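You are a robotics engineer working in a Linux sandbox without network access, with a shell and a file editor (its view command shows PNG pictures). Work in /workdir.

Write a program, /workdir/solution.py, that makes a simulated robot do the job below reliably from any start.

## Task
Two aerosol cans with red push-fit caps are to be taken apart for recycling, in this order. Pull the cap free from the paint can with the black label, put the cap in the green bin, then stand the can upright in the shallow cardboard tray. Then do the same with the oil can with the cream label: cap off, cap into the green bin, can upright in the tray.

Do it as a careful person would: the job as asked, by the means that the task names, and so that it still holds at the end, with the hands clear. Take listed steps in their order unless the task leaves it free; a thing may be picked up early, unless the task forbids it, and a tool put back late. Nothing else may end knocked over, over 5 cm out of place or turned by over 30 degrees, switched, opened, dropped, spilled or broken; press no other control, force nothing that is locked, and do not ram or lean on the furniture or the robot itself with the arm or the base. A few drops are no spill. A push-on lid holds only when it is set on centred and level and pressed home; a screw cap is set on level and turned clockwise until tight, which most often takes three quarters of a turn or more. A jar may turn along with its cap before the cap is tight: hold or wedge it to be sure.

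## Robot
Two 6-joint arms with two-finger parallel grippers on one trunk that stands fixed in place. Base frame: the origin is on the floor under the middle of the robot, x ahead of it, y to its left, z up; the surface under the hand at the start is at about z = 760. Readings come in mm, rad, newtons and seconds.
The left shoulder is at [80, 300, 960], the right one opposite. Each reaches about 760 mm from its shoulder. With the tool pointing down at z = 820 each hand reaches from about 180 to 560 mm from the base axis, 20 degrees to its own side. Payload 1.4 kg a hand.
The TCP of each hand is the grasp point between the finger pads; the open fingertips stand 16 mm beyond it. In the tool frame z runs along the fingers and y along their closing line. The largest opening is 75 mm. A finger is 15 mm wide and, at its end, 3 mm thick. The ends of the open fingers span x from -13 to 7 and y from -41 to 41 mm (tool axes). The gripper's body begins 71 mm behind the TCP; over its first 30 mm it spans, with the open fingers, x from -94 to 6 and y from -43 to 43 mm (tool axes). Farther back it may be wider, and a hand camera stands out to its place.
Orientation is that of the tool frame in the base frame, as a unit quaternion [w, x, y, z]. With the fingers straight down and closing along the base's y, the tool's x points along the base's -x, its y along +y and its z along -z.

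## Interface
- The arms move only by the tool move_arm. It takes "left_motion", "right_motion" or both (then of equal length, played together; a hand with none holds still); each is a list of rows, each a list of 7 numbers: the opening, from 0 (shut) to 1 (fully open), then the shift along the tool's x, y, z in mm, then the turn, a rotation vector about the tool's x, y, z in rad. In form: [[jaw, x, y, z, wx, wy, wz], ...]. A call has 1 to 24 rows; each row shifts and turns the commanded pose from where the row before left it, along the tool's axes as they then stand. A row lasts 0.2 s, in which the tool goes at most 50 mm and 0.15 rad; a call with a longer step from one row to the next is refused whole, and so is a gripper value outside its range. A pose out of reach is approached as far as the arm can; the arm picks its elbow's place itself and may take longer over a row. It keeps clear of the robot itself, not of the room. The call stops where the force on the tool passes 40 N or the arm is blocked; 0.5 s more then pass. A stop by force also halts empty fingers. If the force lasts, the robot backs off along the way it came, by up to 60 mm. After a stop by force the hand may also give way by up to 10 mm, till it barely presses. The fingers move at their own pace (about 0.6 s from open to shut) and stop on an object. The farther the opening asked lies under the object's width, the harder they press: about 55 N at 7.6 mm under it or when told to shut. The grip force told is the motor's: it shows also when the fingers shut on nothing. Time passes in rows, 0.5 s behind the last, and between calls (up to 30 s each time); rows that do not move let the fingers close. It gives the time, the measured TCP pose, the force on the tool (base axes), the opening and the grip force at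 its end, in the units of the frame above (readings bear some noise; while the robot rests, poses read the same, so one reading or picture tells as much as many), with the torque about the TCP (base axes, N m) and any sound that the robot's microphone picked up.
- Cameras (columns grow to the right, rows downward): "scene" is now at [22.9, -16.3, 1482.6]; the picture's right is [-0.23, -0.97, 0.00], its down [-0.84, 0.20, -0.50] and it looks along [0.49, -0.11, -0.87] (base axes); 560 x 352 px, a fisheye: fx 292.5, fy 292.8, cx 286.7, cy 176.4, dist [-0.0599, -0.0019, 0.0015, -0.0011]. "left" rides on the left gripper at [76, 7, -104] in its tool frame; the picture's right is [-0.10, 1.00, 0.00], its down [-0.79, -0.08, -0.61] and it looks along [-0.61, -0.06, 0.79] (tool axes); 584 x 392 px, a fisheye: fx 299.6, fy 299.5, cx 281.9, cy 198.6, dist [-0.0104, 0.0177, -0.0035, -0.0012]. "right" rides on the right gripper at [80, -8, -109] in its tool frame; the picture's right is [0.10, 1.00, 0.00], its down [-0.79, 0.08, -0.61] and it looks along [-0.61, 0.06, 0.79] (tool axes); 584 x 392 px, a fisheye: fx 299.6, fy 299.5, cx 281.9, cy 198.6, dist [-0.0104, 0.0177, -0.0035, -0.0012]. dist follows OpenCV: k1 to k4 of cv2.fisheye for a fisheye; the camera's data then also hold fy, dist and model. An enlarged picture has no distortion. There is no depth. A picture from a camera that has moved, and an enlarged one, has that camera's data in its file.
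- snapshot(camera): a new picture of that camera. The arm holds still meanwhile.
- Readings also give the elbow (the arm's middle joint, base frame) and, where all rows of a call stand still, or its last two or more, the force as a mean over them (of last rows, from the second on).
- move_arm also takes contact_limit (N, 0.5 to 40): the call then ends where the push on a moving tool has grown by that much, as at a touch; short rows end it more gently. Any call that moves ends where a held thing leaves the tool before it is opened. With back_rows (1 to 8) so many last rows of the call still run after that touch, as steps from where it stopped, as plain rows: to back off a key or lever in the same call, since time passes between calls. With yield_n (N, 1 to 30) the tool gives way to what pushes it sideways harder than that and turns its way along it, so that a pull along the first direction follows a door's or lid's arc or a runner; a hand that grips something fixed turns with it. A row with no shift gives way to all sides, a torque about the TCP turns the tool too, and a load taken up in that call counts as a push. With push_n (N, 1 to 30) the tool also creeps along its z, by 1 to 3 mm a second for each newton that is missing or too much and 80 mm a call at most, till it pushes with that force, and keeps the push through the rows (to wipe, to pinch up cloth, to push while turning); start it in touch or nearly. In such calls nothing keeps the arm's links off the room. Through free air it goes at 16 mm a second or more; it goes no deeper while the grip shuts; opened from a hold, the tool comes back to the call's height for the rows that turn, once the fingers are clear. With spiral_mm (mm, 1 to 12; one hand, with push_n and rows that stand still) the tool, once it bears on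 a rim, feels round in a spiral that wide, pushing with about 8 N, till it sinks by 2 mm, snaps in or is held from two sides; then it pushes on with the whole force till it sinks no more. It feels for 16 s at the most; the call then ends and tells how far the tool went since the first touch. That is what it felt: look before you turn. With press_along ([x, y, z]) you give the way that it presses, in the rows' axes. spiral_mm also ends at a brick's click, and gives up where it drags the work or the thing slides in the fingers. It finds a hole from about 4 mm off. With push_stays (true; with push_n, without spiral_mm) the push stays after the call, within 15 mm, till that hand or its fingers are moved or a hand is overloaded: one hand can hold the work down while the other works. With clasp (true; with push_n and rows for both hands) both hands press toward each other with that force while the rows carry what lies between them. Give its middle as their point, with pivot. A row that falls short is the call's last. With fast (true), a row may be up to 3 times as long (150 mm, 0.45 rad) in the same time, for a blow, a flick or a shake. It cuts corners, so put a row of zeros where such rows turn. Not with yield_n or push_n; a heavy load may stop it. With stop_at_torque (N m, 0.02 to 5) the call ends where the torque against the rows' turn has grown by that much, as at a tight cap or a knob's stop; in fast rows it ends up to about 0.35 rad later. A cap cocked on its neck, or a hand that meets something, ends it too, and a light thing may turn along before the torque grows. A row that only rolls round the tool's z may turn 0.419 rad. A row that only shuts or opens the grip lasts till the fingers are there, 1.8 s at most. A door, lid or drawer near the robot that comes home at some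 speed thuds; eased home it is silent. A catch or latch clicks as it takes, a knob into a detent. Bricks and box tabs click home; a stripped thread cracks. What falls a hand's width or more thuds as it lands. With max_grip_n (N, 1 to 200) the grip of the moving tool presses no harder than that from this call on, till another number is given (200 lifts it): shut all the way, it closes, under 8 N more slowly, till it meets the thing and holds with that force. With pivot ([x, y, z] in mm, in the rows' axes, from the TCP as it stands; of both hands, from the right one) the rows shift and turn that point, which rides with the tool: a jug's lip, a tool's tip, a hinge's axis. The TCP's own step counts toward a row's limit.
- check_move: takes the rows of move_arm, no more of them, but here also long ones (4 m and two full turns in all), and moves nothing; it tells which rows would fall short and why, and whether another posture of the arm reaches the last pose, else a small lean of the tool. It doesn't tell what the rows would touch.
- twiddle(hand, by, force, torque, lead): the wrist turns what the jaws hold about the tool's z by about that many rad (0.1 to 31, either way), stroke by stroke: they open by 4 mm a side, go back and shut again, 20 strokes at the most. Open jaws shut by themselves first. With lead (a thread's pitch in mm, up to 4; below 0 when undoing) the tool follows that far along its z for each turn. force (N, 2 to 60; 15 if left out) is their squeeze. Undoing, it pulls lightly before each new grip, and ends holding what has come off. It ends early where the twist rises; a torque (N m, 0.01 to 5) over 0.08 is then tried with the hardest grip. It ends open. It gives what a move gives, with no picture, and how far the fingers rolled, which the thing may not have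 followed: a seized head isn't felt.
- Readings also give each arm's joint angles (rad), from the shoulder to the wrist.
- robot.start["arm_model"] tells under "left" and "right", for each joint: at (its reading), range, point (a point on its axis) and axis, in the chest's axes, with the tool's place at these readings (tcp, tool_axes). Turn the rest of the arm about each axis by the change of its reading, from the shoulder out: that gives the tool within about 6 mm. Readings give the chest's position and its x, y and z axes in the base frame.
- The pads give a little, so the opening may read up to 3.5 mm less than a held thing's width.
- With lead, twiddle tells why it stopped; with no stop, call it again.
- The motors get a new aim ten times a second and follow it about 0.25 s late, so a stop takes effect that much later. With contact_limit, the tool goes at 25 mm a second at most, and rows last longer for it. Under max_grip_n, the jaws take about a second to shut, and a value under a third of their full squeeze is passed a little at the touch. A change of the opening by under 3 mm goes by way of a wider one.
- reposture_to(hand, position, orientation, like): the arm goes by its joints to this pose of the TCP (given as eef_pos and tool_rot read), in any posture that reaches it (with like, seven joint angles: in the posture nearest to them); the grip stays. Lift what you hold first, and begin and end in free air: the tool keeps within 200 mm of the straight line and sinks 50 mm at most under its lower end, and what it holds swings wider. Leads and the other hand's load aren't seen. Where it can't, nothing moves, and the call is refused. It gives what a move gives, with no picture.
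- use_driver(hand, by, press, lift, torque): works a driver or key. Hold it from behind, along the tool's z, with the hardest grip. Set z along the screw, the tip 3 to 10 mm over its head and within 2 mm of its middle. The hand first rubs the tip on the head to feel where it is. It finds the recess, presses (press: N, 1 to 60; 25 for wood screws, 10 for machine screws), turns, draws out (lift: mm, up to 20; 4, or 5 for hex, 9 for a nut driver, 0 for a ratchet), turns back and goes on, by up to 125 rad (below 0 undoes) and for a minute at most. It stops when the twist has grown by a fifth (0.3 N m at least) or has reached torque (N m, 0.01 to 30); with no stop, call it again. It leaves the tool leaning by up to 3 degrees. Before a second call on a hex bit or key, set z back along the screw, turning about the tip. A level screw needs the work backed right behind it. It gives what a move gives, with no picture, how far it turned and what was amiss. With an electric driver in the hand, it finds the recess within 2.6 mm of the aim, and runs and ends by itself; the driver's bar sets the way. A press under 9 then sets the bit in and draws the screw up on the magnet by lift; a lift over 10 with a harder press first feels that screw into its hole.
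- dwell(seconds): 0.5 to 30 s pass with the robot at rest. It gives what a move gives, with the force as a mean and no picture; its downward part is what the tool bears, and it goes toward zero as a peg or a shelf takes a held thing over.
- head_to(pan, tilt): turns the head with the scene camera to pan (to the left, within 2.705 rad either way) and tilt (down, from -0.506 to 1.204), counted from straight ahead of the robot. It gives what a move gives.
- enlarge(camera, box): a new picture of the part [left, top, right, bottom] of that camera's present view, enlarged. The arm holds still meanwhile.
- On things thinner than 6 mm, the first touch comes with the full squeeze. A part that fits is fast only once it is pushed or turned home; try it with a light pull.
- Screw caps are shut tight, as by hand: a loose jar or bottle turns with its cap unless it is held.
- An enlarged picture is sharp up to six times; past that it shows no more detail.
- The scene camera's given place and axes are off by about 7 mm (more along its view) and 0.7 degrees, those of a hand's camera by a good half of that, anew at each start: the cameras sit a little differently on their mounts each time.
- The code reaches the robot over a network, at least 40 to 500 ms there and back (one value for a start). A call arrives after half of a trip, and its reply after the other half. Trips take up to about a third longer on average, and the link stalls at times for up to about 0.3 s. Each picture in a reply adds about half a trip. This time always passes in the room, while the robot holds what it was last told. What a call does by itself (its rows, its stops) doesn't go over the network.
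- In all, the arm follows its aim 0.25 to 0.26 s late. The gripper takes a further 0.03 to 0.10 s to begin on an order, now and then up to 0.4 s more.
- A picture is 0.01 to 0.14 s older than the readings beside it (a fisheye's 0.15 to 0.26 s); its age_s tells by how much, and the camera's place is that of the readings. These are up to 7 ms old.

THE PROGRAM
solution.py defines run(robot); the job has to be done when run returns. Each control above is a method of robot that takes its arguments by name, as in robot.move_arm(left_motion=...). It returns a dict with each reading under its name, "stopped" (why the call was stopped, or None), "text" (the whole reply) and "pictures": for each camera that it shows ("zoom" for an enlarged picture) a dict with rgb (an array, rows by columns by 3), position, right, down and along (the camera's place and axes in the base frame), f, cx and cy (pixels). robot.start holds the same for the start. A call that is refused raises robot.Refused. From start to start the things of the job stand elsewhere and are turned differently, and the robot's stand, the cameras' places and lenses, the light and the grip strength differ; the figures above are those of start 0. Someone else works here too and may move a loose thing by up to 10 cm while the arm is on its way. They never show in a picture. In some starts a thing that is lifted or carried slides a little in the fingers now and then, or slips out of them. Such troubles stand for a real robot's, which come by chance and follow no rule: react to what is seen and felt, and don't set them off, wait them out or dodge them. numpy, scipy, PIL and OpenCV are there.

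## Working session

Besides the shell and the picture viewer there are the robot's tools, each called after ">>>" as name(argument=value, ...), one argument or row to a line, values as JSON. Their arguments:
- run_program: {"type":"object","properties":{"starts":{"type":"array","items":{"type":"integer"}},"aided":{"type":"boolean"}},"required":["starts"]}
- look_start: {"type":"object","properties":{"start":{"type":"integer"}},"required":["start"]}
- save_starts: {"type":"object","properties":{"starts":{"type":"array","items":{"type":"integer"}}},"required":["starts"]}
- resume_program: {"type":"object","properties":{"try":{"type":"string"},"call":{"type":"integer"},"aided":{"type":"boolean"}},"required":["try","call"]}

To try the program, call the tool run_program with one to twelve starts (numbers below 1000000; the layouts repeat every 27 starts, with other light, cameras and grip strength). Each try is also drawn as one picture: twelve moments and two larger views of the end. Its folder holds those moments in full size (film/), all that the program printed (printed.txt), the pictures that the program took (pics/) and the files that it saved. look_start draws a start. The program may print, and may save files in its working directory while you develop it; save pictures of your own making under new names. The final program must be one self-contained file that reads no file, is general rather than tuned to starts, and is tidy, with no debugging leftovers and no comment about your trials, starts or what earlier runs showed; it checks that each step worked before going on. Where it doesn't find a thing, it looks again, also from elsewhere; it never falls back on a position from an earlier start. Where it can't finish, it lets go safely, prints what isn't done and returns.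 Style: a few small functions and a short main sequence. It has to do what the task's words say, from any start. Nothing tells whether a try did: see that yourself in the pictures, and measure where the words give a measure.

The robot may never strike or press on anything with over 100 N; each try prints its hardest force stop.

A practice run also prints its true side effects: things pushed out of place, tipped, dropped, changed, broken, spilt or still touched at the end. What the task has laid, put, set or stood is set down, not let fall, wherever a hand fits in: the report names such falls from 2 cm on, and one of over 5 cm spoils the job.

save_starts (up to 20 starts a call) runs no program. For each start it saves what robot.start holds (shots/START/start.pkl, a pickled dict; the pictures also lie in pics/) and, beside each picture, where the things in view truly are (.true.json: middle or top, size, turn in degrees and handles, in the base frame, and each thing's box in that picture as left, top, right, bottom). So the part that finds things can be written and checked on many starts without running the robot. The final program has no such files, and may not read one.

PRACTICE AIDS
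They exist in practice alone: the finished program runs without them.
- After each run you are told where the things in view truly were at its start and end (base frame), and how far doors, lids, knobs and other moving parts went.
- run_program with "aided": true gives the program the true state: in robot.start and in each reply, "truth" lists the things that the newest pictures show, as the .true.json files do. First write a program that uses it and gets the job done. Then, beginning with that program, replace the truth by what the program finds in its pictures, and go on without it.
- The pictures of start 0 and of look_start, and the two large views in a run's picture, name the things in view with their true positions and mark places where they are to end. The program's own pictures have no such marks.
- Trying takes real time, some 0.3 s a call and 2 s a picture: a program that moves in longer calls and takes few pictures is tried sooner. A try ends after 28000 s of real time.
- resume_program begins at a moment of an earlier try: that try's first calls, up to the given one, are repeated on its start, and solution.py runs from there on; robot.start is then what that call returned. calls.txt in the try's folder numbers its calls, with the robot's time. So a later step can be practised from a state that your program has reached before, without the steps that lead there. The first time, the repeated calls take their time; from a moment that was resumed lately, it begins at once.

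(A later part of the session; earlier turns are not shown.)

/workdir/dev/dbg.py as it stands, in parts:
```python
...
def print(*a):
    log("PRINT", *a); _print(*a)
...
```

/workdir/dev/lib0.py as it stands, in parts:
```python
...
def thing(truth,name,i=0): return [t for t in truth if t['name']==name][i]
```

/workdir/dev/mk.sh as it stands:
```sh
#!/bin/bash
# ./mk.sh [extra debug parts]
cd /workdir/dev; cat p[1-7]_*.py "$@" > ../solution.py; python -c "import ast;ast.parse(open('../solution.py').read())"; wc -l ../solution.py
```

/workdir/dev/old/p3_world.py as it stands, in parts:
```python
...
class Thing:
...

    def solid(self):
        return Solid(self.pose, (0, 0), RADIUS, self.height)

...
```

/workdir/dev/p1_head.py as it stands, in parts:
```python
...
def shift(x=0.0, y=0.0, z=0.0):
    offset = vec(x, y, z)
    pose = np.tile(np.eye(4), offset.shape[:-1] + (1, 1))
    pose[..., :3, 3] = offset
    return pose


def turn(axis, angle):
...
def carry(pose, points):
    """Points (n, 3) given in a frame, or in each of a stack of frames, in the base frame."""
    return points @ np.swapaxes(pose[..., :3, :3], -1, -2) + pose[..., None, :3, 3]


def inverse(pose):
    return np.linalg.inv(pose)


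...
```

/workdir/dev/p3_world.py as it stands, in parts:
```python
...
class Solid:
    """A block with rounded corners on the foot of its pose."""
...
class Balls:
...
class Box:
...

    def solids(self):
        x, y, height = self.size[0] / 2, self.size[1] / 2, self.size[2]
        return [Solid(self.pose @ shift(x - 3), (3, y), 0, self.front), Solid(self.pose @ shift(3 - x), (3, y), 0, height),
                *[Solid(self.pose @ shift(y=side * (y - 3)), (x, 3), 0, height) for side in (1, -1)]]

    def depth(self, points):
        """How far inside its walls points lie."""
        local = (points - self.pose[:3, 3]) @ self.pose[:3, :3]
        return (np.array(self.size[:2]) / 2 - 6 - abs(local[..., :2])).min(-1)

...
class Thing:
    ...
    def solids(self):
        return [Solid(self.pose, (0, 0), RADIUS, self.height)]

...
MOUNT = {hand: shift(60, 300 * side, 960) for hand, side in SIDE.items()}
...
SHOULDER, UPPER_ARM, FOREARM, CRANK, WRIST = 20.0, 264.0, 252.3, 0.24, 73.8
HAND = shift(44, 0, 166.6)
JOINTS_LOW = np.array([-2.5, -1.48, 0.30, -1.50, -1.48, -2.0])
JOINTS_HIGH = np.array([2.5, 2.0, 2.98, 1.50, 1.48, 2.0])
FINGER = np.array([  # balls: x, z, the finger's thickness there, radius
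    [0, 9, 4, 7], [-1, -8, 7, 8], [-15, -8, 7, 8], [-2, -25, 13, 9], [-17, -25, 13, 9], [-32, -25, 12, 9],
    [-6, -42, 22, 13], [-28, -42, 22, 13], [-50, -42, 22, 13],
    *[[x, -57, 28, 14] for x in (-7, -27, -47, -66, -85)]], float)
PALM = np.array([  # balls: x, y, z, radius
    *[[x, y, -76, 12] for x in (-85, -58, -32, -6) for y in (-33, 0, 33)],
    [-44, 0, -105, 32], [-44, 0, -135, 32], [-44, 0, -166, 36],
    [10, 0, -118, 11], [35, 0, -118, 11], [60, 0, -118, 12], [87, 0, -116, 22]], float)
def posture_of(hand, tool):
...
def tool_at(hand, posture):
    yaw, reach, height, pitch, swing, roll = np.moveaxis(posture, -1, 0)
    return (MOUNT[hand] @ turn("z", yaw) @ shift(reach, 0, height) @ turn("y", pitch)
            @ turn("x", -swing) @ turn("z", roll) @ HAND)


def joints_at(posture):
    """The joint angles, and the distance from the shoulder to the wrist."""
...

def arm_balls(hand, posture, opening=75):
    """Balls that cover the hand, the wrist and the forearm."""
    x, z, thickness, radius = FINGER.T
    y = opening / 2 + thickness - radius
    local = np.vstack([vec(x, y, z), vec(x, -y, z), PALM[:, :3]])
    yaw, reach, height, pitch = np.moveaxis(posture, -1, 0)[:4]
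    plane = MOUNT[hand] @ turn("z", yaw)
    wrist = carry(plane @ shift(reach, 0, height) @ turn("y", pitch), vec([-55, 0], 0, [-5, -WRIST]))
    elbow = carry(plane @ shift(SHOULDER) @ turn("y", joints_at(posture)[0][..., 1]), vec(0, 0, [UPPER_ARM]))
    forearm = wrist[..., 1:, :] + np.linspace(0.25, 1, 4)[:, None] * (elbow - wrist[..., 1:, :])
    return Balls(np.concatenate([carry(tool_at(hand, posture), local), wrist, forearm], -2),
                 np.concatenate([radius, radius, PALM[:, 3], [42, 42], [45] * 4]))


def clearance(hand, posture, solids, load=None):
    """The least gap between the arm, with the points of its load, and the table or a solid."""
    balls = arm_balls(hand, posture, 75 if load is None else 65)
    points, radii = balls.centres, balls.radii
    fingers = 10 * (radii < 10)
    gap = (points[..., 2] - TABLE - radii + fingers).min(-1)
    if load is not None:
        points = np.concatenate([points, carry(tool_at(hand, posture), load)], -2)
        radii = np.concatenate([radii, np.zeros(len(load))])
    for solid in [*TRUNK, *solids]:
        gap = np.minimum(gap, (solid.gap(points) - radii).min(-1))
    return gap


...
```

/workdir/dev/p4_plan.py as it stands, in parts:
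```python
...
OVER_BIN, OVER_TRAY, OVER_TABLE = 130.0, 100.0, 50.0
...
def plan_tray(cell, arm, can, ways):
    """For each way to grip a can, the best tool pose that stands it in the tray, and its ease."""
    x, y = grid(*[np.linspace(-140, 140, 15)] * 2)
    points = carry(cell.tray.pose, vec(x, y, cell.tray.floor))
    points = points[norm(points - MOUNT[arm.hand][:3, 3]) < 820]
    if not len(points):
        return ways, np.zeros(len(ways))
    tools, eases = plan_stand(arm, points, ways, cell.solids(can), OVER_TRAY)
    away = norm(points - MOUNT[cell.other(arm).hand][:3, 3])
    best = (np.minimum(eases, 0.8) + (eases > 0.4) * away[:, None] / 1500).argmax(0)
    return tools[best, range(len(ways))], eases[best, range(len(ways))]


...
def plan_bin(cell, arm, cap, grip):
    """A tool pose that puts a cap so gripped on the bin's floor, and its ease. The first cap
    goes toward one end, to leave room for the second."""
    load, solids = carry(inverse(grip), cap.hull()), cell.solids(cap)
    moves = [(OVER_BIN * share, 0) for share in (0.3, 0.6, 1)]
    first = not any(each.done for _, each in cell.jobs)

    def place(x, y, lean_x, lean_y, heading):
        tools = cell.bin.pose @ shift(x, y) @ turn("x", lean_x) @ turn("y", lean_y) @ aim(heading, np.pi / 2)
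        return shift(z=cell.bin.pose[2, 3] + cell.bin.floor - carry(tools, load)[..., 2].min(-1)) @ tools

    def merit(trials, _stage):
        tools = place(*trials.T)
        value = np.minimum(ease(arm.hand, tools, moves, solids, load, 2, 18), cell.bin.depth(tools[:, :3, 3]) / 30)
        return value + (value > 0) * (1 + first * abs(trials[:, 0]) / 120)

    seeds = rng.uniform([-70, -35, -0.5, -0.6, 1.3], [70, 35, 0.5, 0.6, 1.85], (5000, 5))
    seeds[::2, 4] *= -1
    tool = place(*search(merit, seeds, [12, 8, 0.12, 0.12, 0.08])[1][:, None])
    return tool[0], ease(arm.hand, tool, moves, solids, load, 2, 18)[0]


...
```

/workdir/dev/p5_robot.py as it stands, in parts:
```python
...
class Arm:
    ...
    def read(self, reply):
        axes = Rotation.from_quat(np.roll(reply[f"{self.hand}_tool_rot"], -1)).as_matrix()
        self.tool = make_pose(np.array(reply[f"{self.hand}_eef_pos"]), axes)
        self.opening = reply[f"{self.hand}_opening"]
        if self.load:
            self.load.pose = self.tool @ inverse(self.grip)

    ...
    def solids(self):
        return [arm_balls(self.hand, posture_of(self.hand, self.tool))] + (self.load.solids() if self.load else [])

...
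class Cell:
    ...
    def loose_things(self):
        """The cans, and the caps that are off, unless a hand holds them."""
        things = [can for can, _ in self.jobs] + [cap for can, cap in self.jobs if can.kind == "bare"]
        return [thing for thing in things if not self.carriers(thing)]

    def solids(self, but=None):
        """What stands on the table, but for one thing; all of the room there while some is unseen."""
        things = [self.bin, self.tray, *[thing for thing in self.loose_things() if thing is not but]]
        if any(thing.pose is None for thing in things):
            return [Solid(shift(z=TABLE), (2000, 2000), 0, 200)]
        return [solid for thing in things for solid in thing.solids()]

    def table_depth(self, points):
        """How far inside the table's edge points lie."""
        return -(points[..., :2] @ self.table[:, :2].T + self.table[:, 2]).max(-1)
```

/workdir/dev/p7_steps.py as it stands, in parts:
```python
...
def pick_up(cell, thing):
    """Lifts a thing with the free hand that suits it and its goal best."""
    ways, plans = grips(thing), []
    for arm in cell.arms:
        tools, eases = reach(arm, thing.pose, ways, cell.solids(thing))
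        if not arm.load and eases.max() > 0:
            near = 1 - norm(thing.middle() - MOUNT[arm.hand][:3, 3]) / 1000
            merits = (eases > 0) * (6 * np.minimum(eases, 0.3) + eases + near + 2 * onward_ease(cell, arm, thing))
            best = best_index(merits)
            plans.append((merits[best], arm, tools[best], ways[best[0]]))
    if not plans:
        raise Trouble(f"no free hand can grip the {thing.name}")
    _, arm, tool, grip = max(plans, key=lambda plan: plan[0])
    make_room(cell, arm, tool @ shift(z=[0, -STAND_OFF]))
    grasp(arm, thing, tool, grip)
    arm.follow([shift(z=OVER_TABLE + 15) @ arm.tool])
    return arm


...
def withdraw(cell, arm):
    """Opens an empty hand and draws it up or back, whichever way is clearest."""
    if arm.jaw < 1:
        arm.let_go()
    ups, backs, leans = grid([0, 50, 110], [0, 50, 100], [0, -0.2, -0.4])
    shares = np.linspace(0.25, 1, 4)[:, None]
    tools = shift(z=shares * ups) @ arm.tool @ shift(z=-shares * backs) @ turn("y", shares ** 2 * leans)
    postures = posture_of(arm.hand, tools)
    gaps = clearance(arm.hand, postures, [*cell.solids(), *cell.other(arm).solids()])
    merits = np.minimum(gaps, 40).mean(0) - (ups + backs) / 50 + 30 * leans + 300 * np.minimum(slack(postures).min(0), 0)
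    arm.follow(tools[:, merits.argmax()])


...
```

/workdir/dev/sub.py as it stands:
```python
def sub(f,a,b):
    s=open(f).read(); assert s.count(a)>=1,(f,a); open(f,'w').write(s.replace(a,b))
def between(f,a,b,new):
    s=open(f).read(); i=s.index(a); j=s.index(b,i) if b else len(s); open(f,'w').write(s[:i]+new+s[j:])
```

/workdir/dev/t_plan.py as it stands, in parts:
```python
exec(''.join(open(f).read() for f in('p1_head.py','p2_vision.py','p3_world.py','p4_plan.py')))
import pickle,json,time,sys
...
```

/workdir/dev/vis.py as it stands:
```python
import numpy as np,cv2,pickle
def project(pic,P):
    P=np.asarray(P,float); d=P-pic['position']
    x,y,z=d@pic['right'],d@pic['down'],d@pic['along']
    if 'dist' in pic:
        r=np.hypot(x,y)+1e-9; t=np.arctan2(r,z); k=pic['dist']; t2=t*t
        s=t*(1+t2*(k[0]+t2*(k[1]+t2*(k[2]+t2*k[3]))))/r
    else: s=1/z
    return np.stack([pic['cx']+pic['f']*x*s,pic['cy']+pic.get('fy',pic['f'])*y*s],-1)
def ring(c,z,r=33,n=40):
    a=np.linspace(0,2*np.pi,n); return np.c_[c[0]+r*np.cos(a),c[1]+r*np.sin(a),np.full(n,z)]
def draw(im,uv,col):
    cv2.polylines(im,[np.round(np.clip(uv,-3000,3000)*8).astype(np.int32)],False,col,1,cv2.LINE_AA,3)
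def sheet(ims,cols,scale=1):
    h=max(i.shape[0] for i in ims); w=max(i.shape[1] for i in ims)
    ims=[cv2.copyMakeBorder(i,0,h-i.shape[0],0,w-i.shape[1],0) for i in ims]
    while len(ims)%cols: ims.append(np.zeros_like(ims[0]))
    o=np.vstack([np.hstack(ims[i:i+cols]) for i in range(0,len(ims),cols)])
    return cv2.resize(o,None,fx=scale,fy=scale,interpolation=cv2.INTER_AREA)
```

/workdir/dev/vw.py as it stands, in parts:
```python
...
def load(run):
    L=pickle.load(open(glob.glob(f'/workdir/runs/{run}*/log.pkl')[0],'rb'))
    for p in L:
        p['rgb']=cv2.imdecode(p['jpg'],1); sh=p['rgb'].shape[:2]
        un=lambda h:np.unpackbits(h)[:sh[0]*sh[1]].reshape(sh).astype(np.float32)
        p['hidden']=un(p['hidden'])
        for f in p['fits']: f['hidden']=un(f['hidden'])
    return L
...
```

```bash
cd /workdir; cat runs/015*/out.txt | cut -c1-170
```

```text
start 243.4 [ 700.4 -205.9  960.2] [0.147 0.782 1.169 0.108 1.571 0.005] [5. 1. 1.] [0.04, -0.03, 0.01] None
dw 244.4 [ 700.4 -205.9  960.3] [0.147 0.782 1.169 0.108 1.571 0.005] [6. 1. 0.] [0.07, -0.02, 0.01] None
dw 245.5 [ 700.4 -206.   960.4] [0.147 0.782 1.169 0.108 1.571 0.005] [ 7.  0. -0.] [0.02, 0.03, 0.01] None
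dw 246.5 [ 700.3 -206.   960.4] [0.147 0.782 1.169 0.108 1.571 0.005] [ 6.  2. -0.] [0.05, -0.04, 0.01] None
dw 247.6 [ 700.3 -206.   960.5] [0.145 0.782 1.169 0.108 1.571 0.005] [6. 2. 0.] [0.04, -0.01, -0.01] None
dw 248.7 [ 700.3 -206.   960.6] [0.145 0.782 1.171 0.108 1.571 0.005] [6. 1. 0.] [0.08, -0.03, 0.02] None
up6/3 249.8 [ 698.8 -206.1  961.9] [0.145 0.775 1.169 0.119 1.571 0.005] [-5. -0. -1.] [0.07, -0.19, 0.02] None
up6/3 251.5 [ 687.1 -207.2  945.3] [0.147 0.782 1.169 0.192 1.571 0.005] [ 0.  0. -0.] [-0.01, -0.06, 0.0] stopped in row 3 (right hand): the arm was blocked; the command
up6/3 252.6 [ 686.6 -207.1  945.1] [0.147 0.782 1.168 0.195 1.571 0.005] [-4.  0. -1.] [0.01, -0.18, 0.04] None
up6/3 253.8 [ 684.3 -207.2  944.2] [0.147 0.782 1.162 0.216 1.571 0.005] [-6. -1.  0.] [0.02, -0.17, 0.0] None
up6/3 255.0 [ 683.6 -208.5  945.9] [0.145 0.78  1.148 0.239 1.571 0.005] [-12.  -1.  -0.] [0.01, -0.21, -0.04] None
dw 256.1 [ 683.5 -208.1  947.5] [0.147 0.78  1.143 0.244 1.571 0.005] [-6. -0. -0.] [0.07, -0.18, -0.03] None
dw 257.1 [ 683.6 -208.1  947.6] [0.147 0.78  1.143 0.244 1.571 0.005] [-5. -0.  0.] [0.02, -0.18, 0.0] None
dw 258.2 [ 683.6 -208.1  947.7] [0.147 0.78  1.143 0.244 1.571 0.005] [-4. -1. -0.] [0.04, -0.12, -0.02] None
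up-6/3 259.3 [ 683.7 -207.9  947.3] [0.147 0.782 1.143 0.243 1.571 0.005] [-1. -0. -0.] [0.02, 0.03, 0.0] None
up-6/3 260.5 [ 684.  -207.5  945.4] [0.147 0.782 1.152 0.23  1.571 0.005] [ 2. -0.  1.] [0.01, 0.01, -0.01] None
up-6/3 261.6 [ 684.  -207.7  940.5] [0.147 0.784 1.171 0.209 1.571 0.005] [1. 0. 0.] [0.0, 0.04, 0.0] None
up-6/3 262.8 [ 684.2 -207.6  935.8] [0.147 0.787 1.185 0.19  1.571 0.005] [-0. -0.  0.] [0.01, -0.01, -0.01] None
up-6/3 263.9 [ 684.7 -207.8  929. ] [0.147 0.794 1.199 0.169 1.571 0.005] [ 0. -1.  1.] [-0.03, 0.0, 0.0] None
up-6/3 265.1 [ 685.  -207.1  922. ] [0.147 0.803 1.213 0.147 1.571 0.005] [-5. -1. -0.] [0.0, -0.11, -0.01] None
up-6/3 266.2 [ 685.3 -208.3  917. ] [0.145 0.808 1.225 0.129 1.571 0.005] [ 2.  1. -1.] [-0.03, 0.12, -0.03] None
up-6/3 267.4 [ 685.1 -207.3  909.8] [0.147 0.817 1.236 0.112 1.571 0.005] [ 2. -1. -1.] [-0.02, 0.01, 0.01] None
dw 268.4 [ 685.  -207.3  909.7] [0.147 0.817 1.236 0.112 1.571 0.005] [1. 0. 0.] [0.0, 0.01, 0.03] None
dw 269.5 [ 685.  -207.3  909.5] [0.147 0.817 1.236 0.112 1.571 0.005] [ 0. -1.  0.] [-0.01, 0.02, 0.05] None
dw 270.5 [ 685.  -207.3  909.4] [0.147 0.817 1.236 0.112 1.571 0.005] [ 1. -0. -0.] [0.01, 0.03, 0.04] None
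up40/8 272.8 [ 681.8 -208.7  924.3] [0.145 0.805 1.178 0.211 1.571 0.005] [-7. -0. -2.] [0.03, -0.21, -0.02] None
dw 273.9 [ 682.2 -208.2  925.8] [0.147 0.805 1.173 0.215 1.571 0.005] [-1.  1. -0.] [0.02, -0.1, 0.0] None
dw 274.9 [ 682.3 -208.2  926. ] [0.147 0.805 1.173 0.215 1.571 0.005] [-0.  0. -0.] [0.06, -0.14, 0.03] None
dw 275.9 [ 682.4 -208.2  926.2] [0.147 0.805 1.173 0.215 1.571 0.005] [-1.  0. -0.] [0.03, -0.19, 0.0] None
dw 277.0 [ 682.2 -208.2  926.3] [0.147 0.803 1.173 0.215 1.571 0.005] [-1.  1. -0.] [0.01, -0.14, 0.02] None
up-40/8 279.1 [ 686.7 -207.3  910.4] [0.147 0.822 1.225 0.115 1.571 0.005] [ 1. -1.  1.] [0.02, 0.01, 0.02] None
dw 280.2 [ 686.6 -207.4  910.3] [0.147 0.822 1.225 0.115 1.571 0.005] [1. 1. 0.] [-0.01, 0.01, -0.06] None
dw 281.2 [ 686.6 -207.4  910.1] [0.147 0.822 1.227 0.115 1.571 0.005] [ 1.  1. -0.] [0.0, 0.03, 0.0] None
dw 282.3 [ 686.6 -207.4  910. ] [0.147 0.822 1.227 0.115 1.571 0.005] [ 0. -0. -0.] [0.03, 0.02, -0.01] None
dw 283.3 [ 686.6 -207.4  909.8] [0.147 0.822 1.227 0.115 1.571 0.005] [ 1. -0.  1.] [-0.01, 0.0, -0.05] None
up40/2 284.3 [ 681.9 -208.7  919.5] [0.145 0.815 1.171 0.216 1.571 0.005] [-5.  0. -2.] [0.03, -0.19, 0.02] None
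dw 285.4 [ 681.9 -208.   920.4] [0.147 0.815 1.169 0.216 1.571 0.005] [ 0.  0. -1.] [0.02, -0.13, 0.02] None
dw 286.4 [ 682.  -208.   920.7] [0.147 0.815 1.168 0.216 1.571 0.005] [ 1.  0. -1.] [0.03, -0.15, 0.01] None
dw 287.5 [ 682.1 -208.   920.9] [0.147 0.815 1.168 0.218 1.571 0.005] [ 1. -0. -0.] [0.0, -0.11, -0.01] None
dw 288.5 [ 682.3 -208.1  921.1] [0.147 0.815 1.168 0.218 1.571 0.005] [ 2.  0. -1.] [0.01, -0.14, 0.02] None
up-40/2 289.5 [ 690.1 -207.4  915.2] [0.145 0.824 1.21  0.117 1.571 0.005] [ 1.  0. -0.] [0.0, 0.02, 0.02] None
dw 290.5 [ 690.  -207.1  915. ] [0.147 0.824 1.21  0.117 1.571 0.005] [-1.  0. -0.] [-0.02, 0.01, -0.02] None
dw 291.6 [ 689.9 -207.1  914.8] [0.147 0.824 1.21  0.117 1.571 0.005] [-0.  0.  1.] [0.01, -0.01, -0.01] None
dw 292.6 [ 689.7 -207.1  914.6] [0.147 0.824 1.21  0.117 1.571 0.005] [ 0. -0.  0.] [0.01, 0.0, 0.01] None
dw 293.7 [ 689.7 -207.1  914.4] [0.147 0.826 1.21  0.117 1.571 0.005] [-1.  0. -0.] [0.03, -0.02, -0.01] None
```

```bash
cd /workdir; grep -v "scene\|stops so far: .'\]" runs/014_start0/out.txt | cut -c1-150 | sed -n '27,44p' ; echo; grep -v "stops so far: .'\]" runs/014_start0/out.txt | awk '$1>277' | cut -c1-130 | grep -v "op 74.9" | head -90; cd dev; python vw.py 014:3,4,7,8,9,10,11,13,14
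```

```text
  44.0    mv r 1 [ 434.2 -304.2  937.3] off [1.9 0.  3. ] [ 0.1 -0.2  0.2] F [-0.  0.  0.] op 64.4
  45.3    mv r 4 [ 423.4 -303.5  981.5] off [12.7 -0.7 23.8] [ 0.1 -4.5  0.3] F [ 0. -1. -8.] op 64.4
  50.3    mv r 11 [ 448.9 -186.  1073.9] off [ 8.9  4.9 18.4] [ 1.3 -4.   1.1] F [-5. -1. -8.] op 64.0
  51.1    mv r 1 [ 447.  -180.2 1071.1] off [ 7.   4.6 15.8] [ 1.6 -3.8  0.9] F [3. 0. 0.] op 64.0
  51.1 grasp left paint can [ 447. -181.  938.]p-0 [ 0.  0. 42.]p-0
  56.3    mv l 18 [ 409.5  384.7 1098.3] off [ 1.8 -1.6 -2.6] [-0.   0.1 -0.6] F [0. 0. 1.] op 74.9
  60.4    mv l 18 [457.4 -72.2 941.1] off [-0.9 -2.4 -3.6] [ 0.   0.2 -0.5] F [-4.  2.  1.] op 74.9
  61.2    mv l 1 [457.  -76.4 936.5] off [-1.5 -2.3 -2.5] [-0.2  0.1 -0.7] F [-2.  1.  3.] op 74.9
  62.2   fit 3 left fingers 1.47 [ 10.3   3.  -15. ]
  62.2   fit 3 left paint can/capped 0.67 [33.5 -6.7 11.9 -0.8 -9.6]
  64.3    mv l 5 [ 439.9 -169.3  943.4] off [-0.2 -2.5 -3.8] [-0.   0.1 -0.1] F [-6.  5.  2.] op 74.9
  65.0    mv l 1 [ 441.  -169.9  942.9] off [ 0.2 -2.1 -4.3] [0.2 0.2 0.3] F [-2.  3.  2.] op 74.9
  66.1   fit 4 left paint can/capped 0.22 [-9.3 -1.7  3.7 -1.7  1.4]
  66.1 PRINT the paint can is not where it was
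  67.9 withdraw left
  69.9    mv l 7 [ 452.7  -76.9 1025.9] off [-2.5  2.9  4.9] [-0.1 -0.1 -0.2] F [ 5. -3. -2.] op 74.9
  69.9 survey
  75.0    mv l 18 [ 382.2  366.9 1106.2] off [-0.7  1.3  4.4] [ 0.7 -0.3  0.4] F [ 0. -1. -2.] op 74.9

 277.2    mv r 1 [ 709.4 -206.   891.5] off [-3.2 -0.6 -1.8] [-0.   0.2 -0. ] F [-8. -1.  1.] op 64.8
 281.4 withdraw left
 282.2 withdraw right
 282.9 survey
 293.7   fit 25 scene green bin/ 1.09 [440.7  13.5  85.1]
 293.7   fit 25 scene tray/ 0.39 [788.7 -58.6  14.5]
 293.7   fit 25 scene paint can/bare 0.33 [ 701.8 -207.4]
 293.7   fit 25 scene oil can/capped 1.13 [436.7 355.7]
 293.7 grasp left oil can [437. 356. 912.]p50 [  0.   0. 152.]p50
 300.9   fit 26 left oil can/capped 1.31 [ 11.5 -21.4  -2.1  -0.8  -2.4]
 304.4   fit 27 left oil can/capped 1.22 [-3.   0.8  2.3  0.5 -0.1]
 311.0    mv l 1 [449.9 337.  913.3] off [-3.  -0.3 -4.8] [ 0.2  0.5 -0.3] F [-1. -1.  0.] op 64.8
 312.3    mv l 4 [438.9 336.3 956.6] off [ 8.   0.4 16.9] [ 0.5 -3.5 -0.4] F [ 0. -0. -7.] op 64.4
 316.7    mv l 10 [ 417.   305.8 1079.7] off [ 6.5 -3.7  9.4] [ 0.2 -2.8 -1.1] F [-4.  0. -7.] op 64.4
 317.4    mv l 1 [ 416.9  302.1 1077. ] off [ 5.2 -4.   4.7] [ 0.1 -2.3 -1. ] F [ 1.  0. -1.] op 64.4
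 317.4 grasp right oil can [418. 302. 967.]p-0 [ 0.  0. 42.]p-0
 329.8   fit 28 right oil can/capped 0.73 [19.1 14.6 13.5  4.8 -5. ]
 333.5   fit 29 right oil can/capped 0.56 [-2.9  2.8 -1.2 -0.7  1.5]
 337.1    mv r 1 [399.4 317.7 978.9] off [-11.4   0.4 -11.6] [-1.1  5.2 -0.1] F [-6. -8.  1.] op 64.8
 337.1 pull_cap oil can oil can's cap
 338.6    mv l 4 [ 423.9  301.7 1103.9] off [-0.5 -4.8 -2.3] [-0.1  0.6 -0.7] F [-3. -0. -2.] op 64.4
 339.9    mv l 4 [ 425.   300.  1123.9] off [-0.3 -4.3 -2.4] [-0.1  0.6 -0.4] F [-3.  0. -4.] op 64.4
 339.9 put_in_bin left [416. -25. 797.]p73
 346.4    mv r 21 [615.9   1.8 988.2] off [-4.  -2.3 -2.1] [ 0.3  0.9 -0.5] F [-11.  -3.  -2.] op 64.8
 347.2    mv r 1 [621.7  -3.  973.9] off [-4.3 -2.  -3.3] [ 0.3  1.  -0.4] F [-9. -2. -4.] op 64.8
 352.6    mv l 19 [419.4 -28.2 933.6] off [-3.5 -1.  -9.2] [ 1.   0.3 -0.3] F [ 1. -0.  1.] op 64.4
 353.3    mv l 1 [415.3 -24.5 916.8] off [-2.4 -1.6  1. ] [ 0.  -0.6 -0.1] F [ 7. -6.  1.] op 64.4
 354.1    mv l 1 [415.9 -24.4 924.5] off [-1.9 -2.3  3.6] [-0.5 -1.  -0. ] F [ 1. -0. -2.] op 64.4
 355.1   fit 30 left green bin/ 0.81 [  1.  -18.    5.2   0.1  -0.5  -0.7]
 356.4    mv l 2 [419.4 -44.6 944.1] off [-4.  -0.8 -8.1] [ 0.8  0.3 -0.3] F [-6.  8. -3.] op 64.4
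 357.1    mv l 1 [417.9 -43.3 934.7] off [ -4.5  -0.5 -10.6] [ 1.   0.6 -0.3] F [-2.  2. -0.] op 64.4
 357.1 set_down left [417. -43. 802.]p73
 358.2    mv l 2 [416.7 -42.2 901.6] off [-3.8 -1.4 -1.5] [ 0.1 -0.2 -0.4] F [ 10. -10.   2.] op 64.4
 359.2    mv l 2 [416.2 -42.3 873.4] off [-2.6 -2.2  2.7] [-0.5 -0.7 -0.4] F [ 4. -5.  0.] op 64.4
 360.1    mv l 2 [418.  -44.1 852.6] off [-3.2 -1.2 -0.5] [-0.4 -0.4 -0.3] F [ 5. -4.  0.] op 64.4
 361.1    mv l 2 [418.2 -44.3 835. ] off [-4.   0.  -6.9] [ 0.2  0.3 -0.2] F [ 3. -3.  1.] op 64.4
 362.1    mv l 2 [418.7 -43.7 819.4] off [ -5.3   0.6 -12. ] [ 0.9  0.9 -0.3] F [-8.  7.  0.] op 64.4
 362.9    mv l 1 [415.4 -42.6 809.7] off [-3.3  0.2 -9.3] [ 0.6  0.3 -0.3] F [-6.  6.  0.] op 64.4
 363.7    mv l 1 [419.7 -46.3 807.6] off [ -5.6   3.4 -14.2] [ 1.1  0.9 -0.2] F [-0. -1.  1.] op 64.4
 364.4    mv l 1 [420.6 -45.1 808.3] off [-0.9 -1.2 -2.7] [ 0.  -0.3 -0.1] F [-5.  5. -1.] op 64.4
 369.1 hand_over right
 380.8    mv r 4 [599.5   7.  955.2] off [-8.2  1.3 17.7] [ 0.9 -0.8  0.1] F [ 8.  2. -5.] op 64.8
 381.8    mv r 2 [597.7   9.1 980.7] off [-8.8  1.7 13.1] [ 1.  -0.2  0.2] F [ 5.  2. -5.] op 64.8
 381.8 grasp left oil can [ 597.    9. 1043.]p25 [  0.   0. 104.]p25
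 391.6   fit 32 left oil can/bare 0.36 [15.1 -5.6 -6.8 -0.2 -8.8]
 395.1   fit 33 left oil can/bare 0.31 [-1.2  0.2  5.   0.4  2.3]
 400.8    mv l 1 [ 599.6   -5.1 1040.8] off [ -2.1  -3.4 -11.2] [0.7 0.7 0. ] F [-0. -0.  2.] op 64.8
 401.6    mv l 1 [ 597.8   -2.9 1044.5] off [-0.3 -5.6  0.1] [-0.3 -0.2 -0.3] F [-12.   4.  -6.] op 64.8
 402.3    mv r 1 [599.7  10.9 985.7] off [-2.8 -1.1 -4.9] [-0.1  0.3 -0.5] F [-10.  -4.  -1.] op 64.8
 416.7   fit 34 scene tray/ 0.30 [790.  -76.7  14.1]
 416.7 stand left [664.  15. 871.]p25
 419.8    mv l 5 [660.6  14.  959.2] off [ 5.  -4.3 16.2] [-1.1 -3.4 -0.1] F [10. -4. -2.] op 64.8
 420.6    mv l 1 [661.7  14.9 957.1] off [ 7.1 -3.8 30.1] [-1.7 -5.1 -0.1] F [ 8. -2. -3.] op 64.8
 421.5    mv l 1 [665.2  16.1 962.5] off [ 5.8 -4.5 38.6] [-1.9 -5.7 -0.4] F [15. -5. -2.] op 64.8
 422.2    mv l 1 [665.1  15.7 964.4] off [ 4.6 -4.8 45.2] [-2.1 -6.3 -0.6] F [-1. -0. -7.] op 64.8
 423.0    mv l 1 [665.   15.3 974.2] off [ 3.4 -4.8 42. ] [-2.  -5.9 -0.8] F [ 0.  0. -5.] op 64.8
 423.0 set_down left [664.  15. 871.]p25
 424.0    mv l 2 [662.2  16.9 955.5] off [ 5.1 -6.3 36.7] [-1.9 -5.7 -1. ] F [16. -7. -3.] op 64.8
 425.1    mv l 2 [663.3  14.  948.9] off [ 5.7 -4.9 19.3] [-1.4 -4.3 -0.6] F [ 4. -2. -2.] op 64.8
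 426.0    mv l 2 [663.8  14.1 972. ] off [ 5.8 -3.6 18.3] [-1.3 -3.5 -0.6] F [-9.  3. -6.] op 64.8
 426.0 PRINT the oil can did not come to rest where it should
 426.0 PRINT Not done
 426.0 cpu 54.518608399
```

View /workdir/pics/a.png

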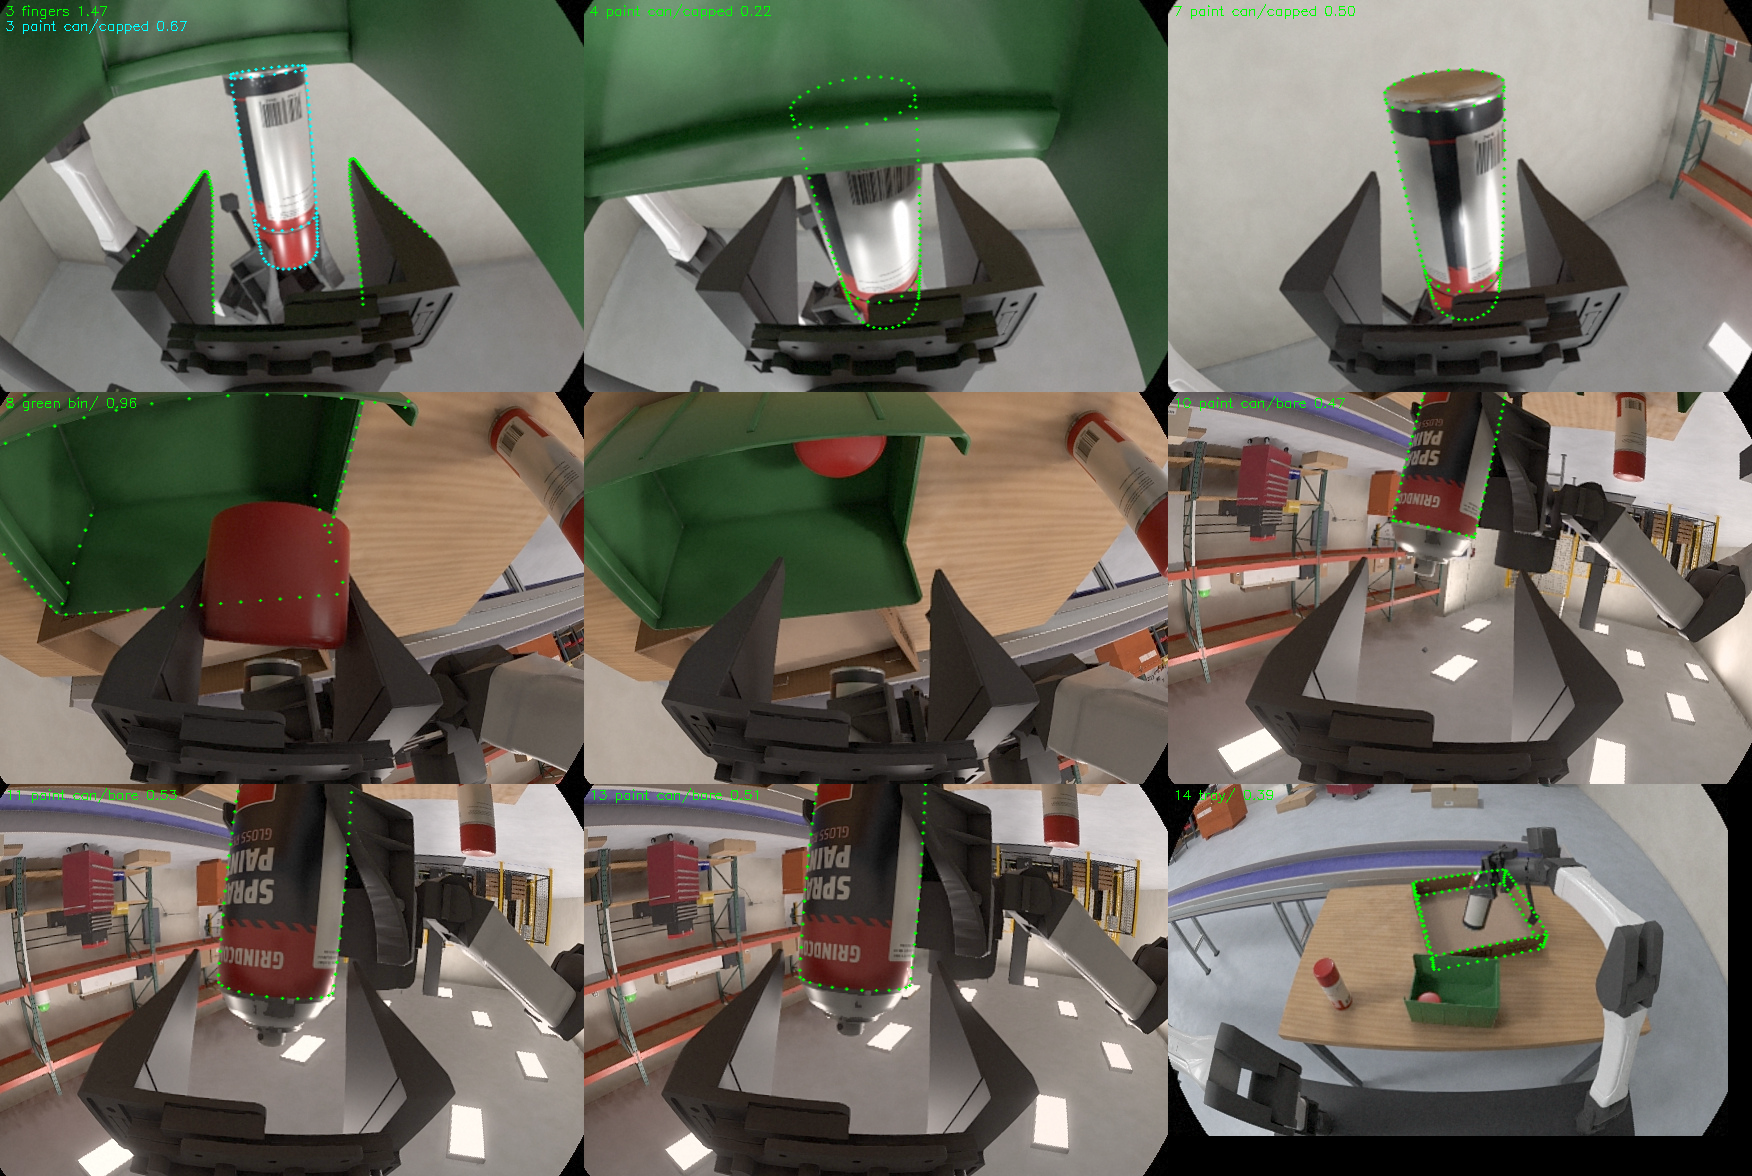

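```bash
cd /workdir/dev; cat > ed.py <<'E'
from sub import *
between('p3_world.py','''    def solids(self):
        x, y, height = self.size[0] / 2''','''    def depth''','''    def solids(self, hollow):
        x, y, height = self.size[0] / 2, self.size[1] / 2, self.size[2]
        if not hollow:
            return [Solid(self.pose, (x, y), 0, height)]
        return [Solid(self.pose @ shift(x - 3), (3, y), 0, self.front), Solid(self.pose @ shift(3 - x), (3, y), 0, height),
                *[Solid(self.pose @ shift(y=side * (y - 3)), (x, 3), 0, height) for side in (1, -1)]]

''')
between('p3_world.py','def arm_balls','def clearance','''def pivots(hand, posture):
    """The frames of the wrist, the elbow and the shoulder, whose joints turn about y."""
    yaw, reach, height, pitch = np.moveaxis(posture, -1, 0)[:4]
    plane = MOUNT[hand] @ turn("z", yaw)
    shoulder = plane @ shift(SHOULDER) @ turn("y", joints_at(posture)[0][..., 1])
    return plane @ shift(reach, 0, height) @ turn("y", pitch) @ shift(z=-WRIST), shoulder @ shift(z=UPPER_ARM), shoulder


def braced(hand, tools, weight):
    """The poses to command so that the soft joints hold the tool at these under a weight."""
    for joint, stiffness in zip(pivots(hand, posture_of(hand, tools)), STIFFNESS):
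        lever = np.cross(joint[..., :3, 1], tools[..., :3, 3] - joint[..., :3, 3])[..., 2]
        tools = joint @ turn("y", weight * lever / stiffness) @ inverse(joint) @ tools
    return tools


def arm_balls(hand, posture, opening=75):
    """Balls that cover the hand, the wrist and the forearm."""
    x, z, thickness, radius = FINGER.T
    y = opening / 2 + thickness - radius
    local = np.vstack([vec(x, y, z), vec(x, -y, z), PALM[:, :3]])
    wrist, elbow, _ = pivots(hand, posture)
    forearm = wrist[..., None, :3, 3] + np.linspace(0, 1, 5)[:, None] * (elbow - wrist)[..., None, :3, 3]
    motor = carry(wrist, vec([-55], 0, WRIST - 5))
    return Balls(np.concatenate([carry(tool_at(hand, posture), local), motor, forearm], -2),
                 np.concatenate([radius, radius, PALM[:, 3], [42, 42], [45] * 4]))


''')
sub('p3_world.py','JOINTS_LOW =','STIFFNESS = (10e3, 80e3, 80e3)\nJOINTS_LOW =')
between('p5_robot.py','    def solids(self, but=None)','    def table_depth','''    def solids(self, *but):
        """What stands on the table, but for some things and the insides of some boxes. While
        any of it is unseen, that is all of the room there."""
        things = [thing for thing in self.loose_things() if thing not in but]
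        if any(thing.pose is None for thing in (self.bin, self.tray, *things)):
            return [Solid(shift(z=TABLE), (2000, 2000), 0, 200)]
        return [*self.bin.solids(self.bin in but), *self.tray.solids(self.tray in but), *[thing.solid() for thing in things]]

''')
sub('p3_world.py','''    def solids(self):
        return [Solid(self.pose, (0, 0), RADIUS, self.height)]''','''    def solid(self):
        return Solid(self.pose, (0, 0), RADIUS, self.height)''')
sub('p5_robot.py','(self.load.solids() if self.load else [])','([self.load.solid()] if self.load else [])')
sub('p4_plan.py','cell.solids(can), OVER_TRAY','cell.solids(can, cell.tray), OVER_TRAY')
sub('p4_plan.py','cell.solids(cap)','cell.solids(cap, cell.bin)')
sub('p7_steps.py','ways, cell.solids(thing))','ways, cell.solids(thing, cell.tray))')
sub('p7_steps.py','[*cell.solids(), *cell','[*cell.solids(cell.bin, cell.tray), *cell')
E
python ed.py; ./mk.sh; cd ..; python - <<'E'
exec(open('solution.py').read())
np.set_printoptions(precision=1,suppress=True)
import glob,pickle
for hand,t,obs in [('right',shift(428,-304,983)@aim(0,np.radians(45)),'paint up 12.7,23.8,-4.5'),('left',shift(439,336,957)@aim(0.1,np.radians(46)),'oil up 8,16.9,-3.5'),
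   ('right',shift(700,-206,960)@aim(0.147,np.radians(25)),'paint up 50 / down 23'),('left',shift(665,15,970)@aim(-.45,np.radians(25)),'oil up 45,-6.5 / down 18,-3.7'),('left',shift(669,33,935)@aim(-.4,0),'paint up 53,-8')]:
    c=braced(hand,t,1.0); print(obs,'per N',(c-t)[:3,3],np.degrees(Rotation.from_matrix(c[:3,:3]@t[:3,:3].T).as_rotvec()))
E
```

```text
1206 ../solution.py
paint up 12.7,23.8,-4.5 per N [ 3.8 -0.1  5.4] [-0.  -1.3  0. ]
oil up 8,16.9,-3.5 per N [4.  0.4 5.3] [ 0.1 -1.3 -0. ]
paint up 50 / down 23 per N [ 3.7  0.5 11.5] [ 0.3 -1.9  0. ]
oil up 45,-6.5 / down 18,-3.7 per N [ 3.2 -1.5 11.9] [-0.8 -1.8  0. ]
paint up 53,-8 per N [ 2.  -0.9 13.5] [-0.9 -2.  -0. ]
```

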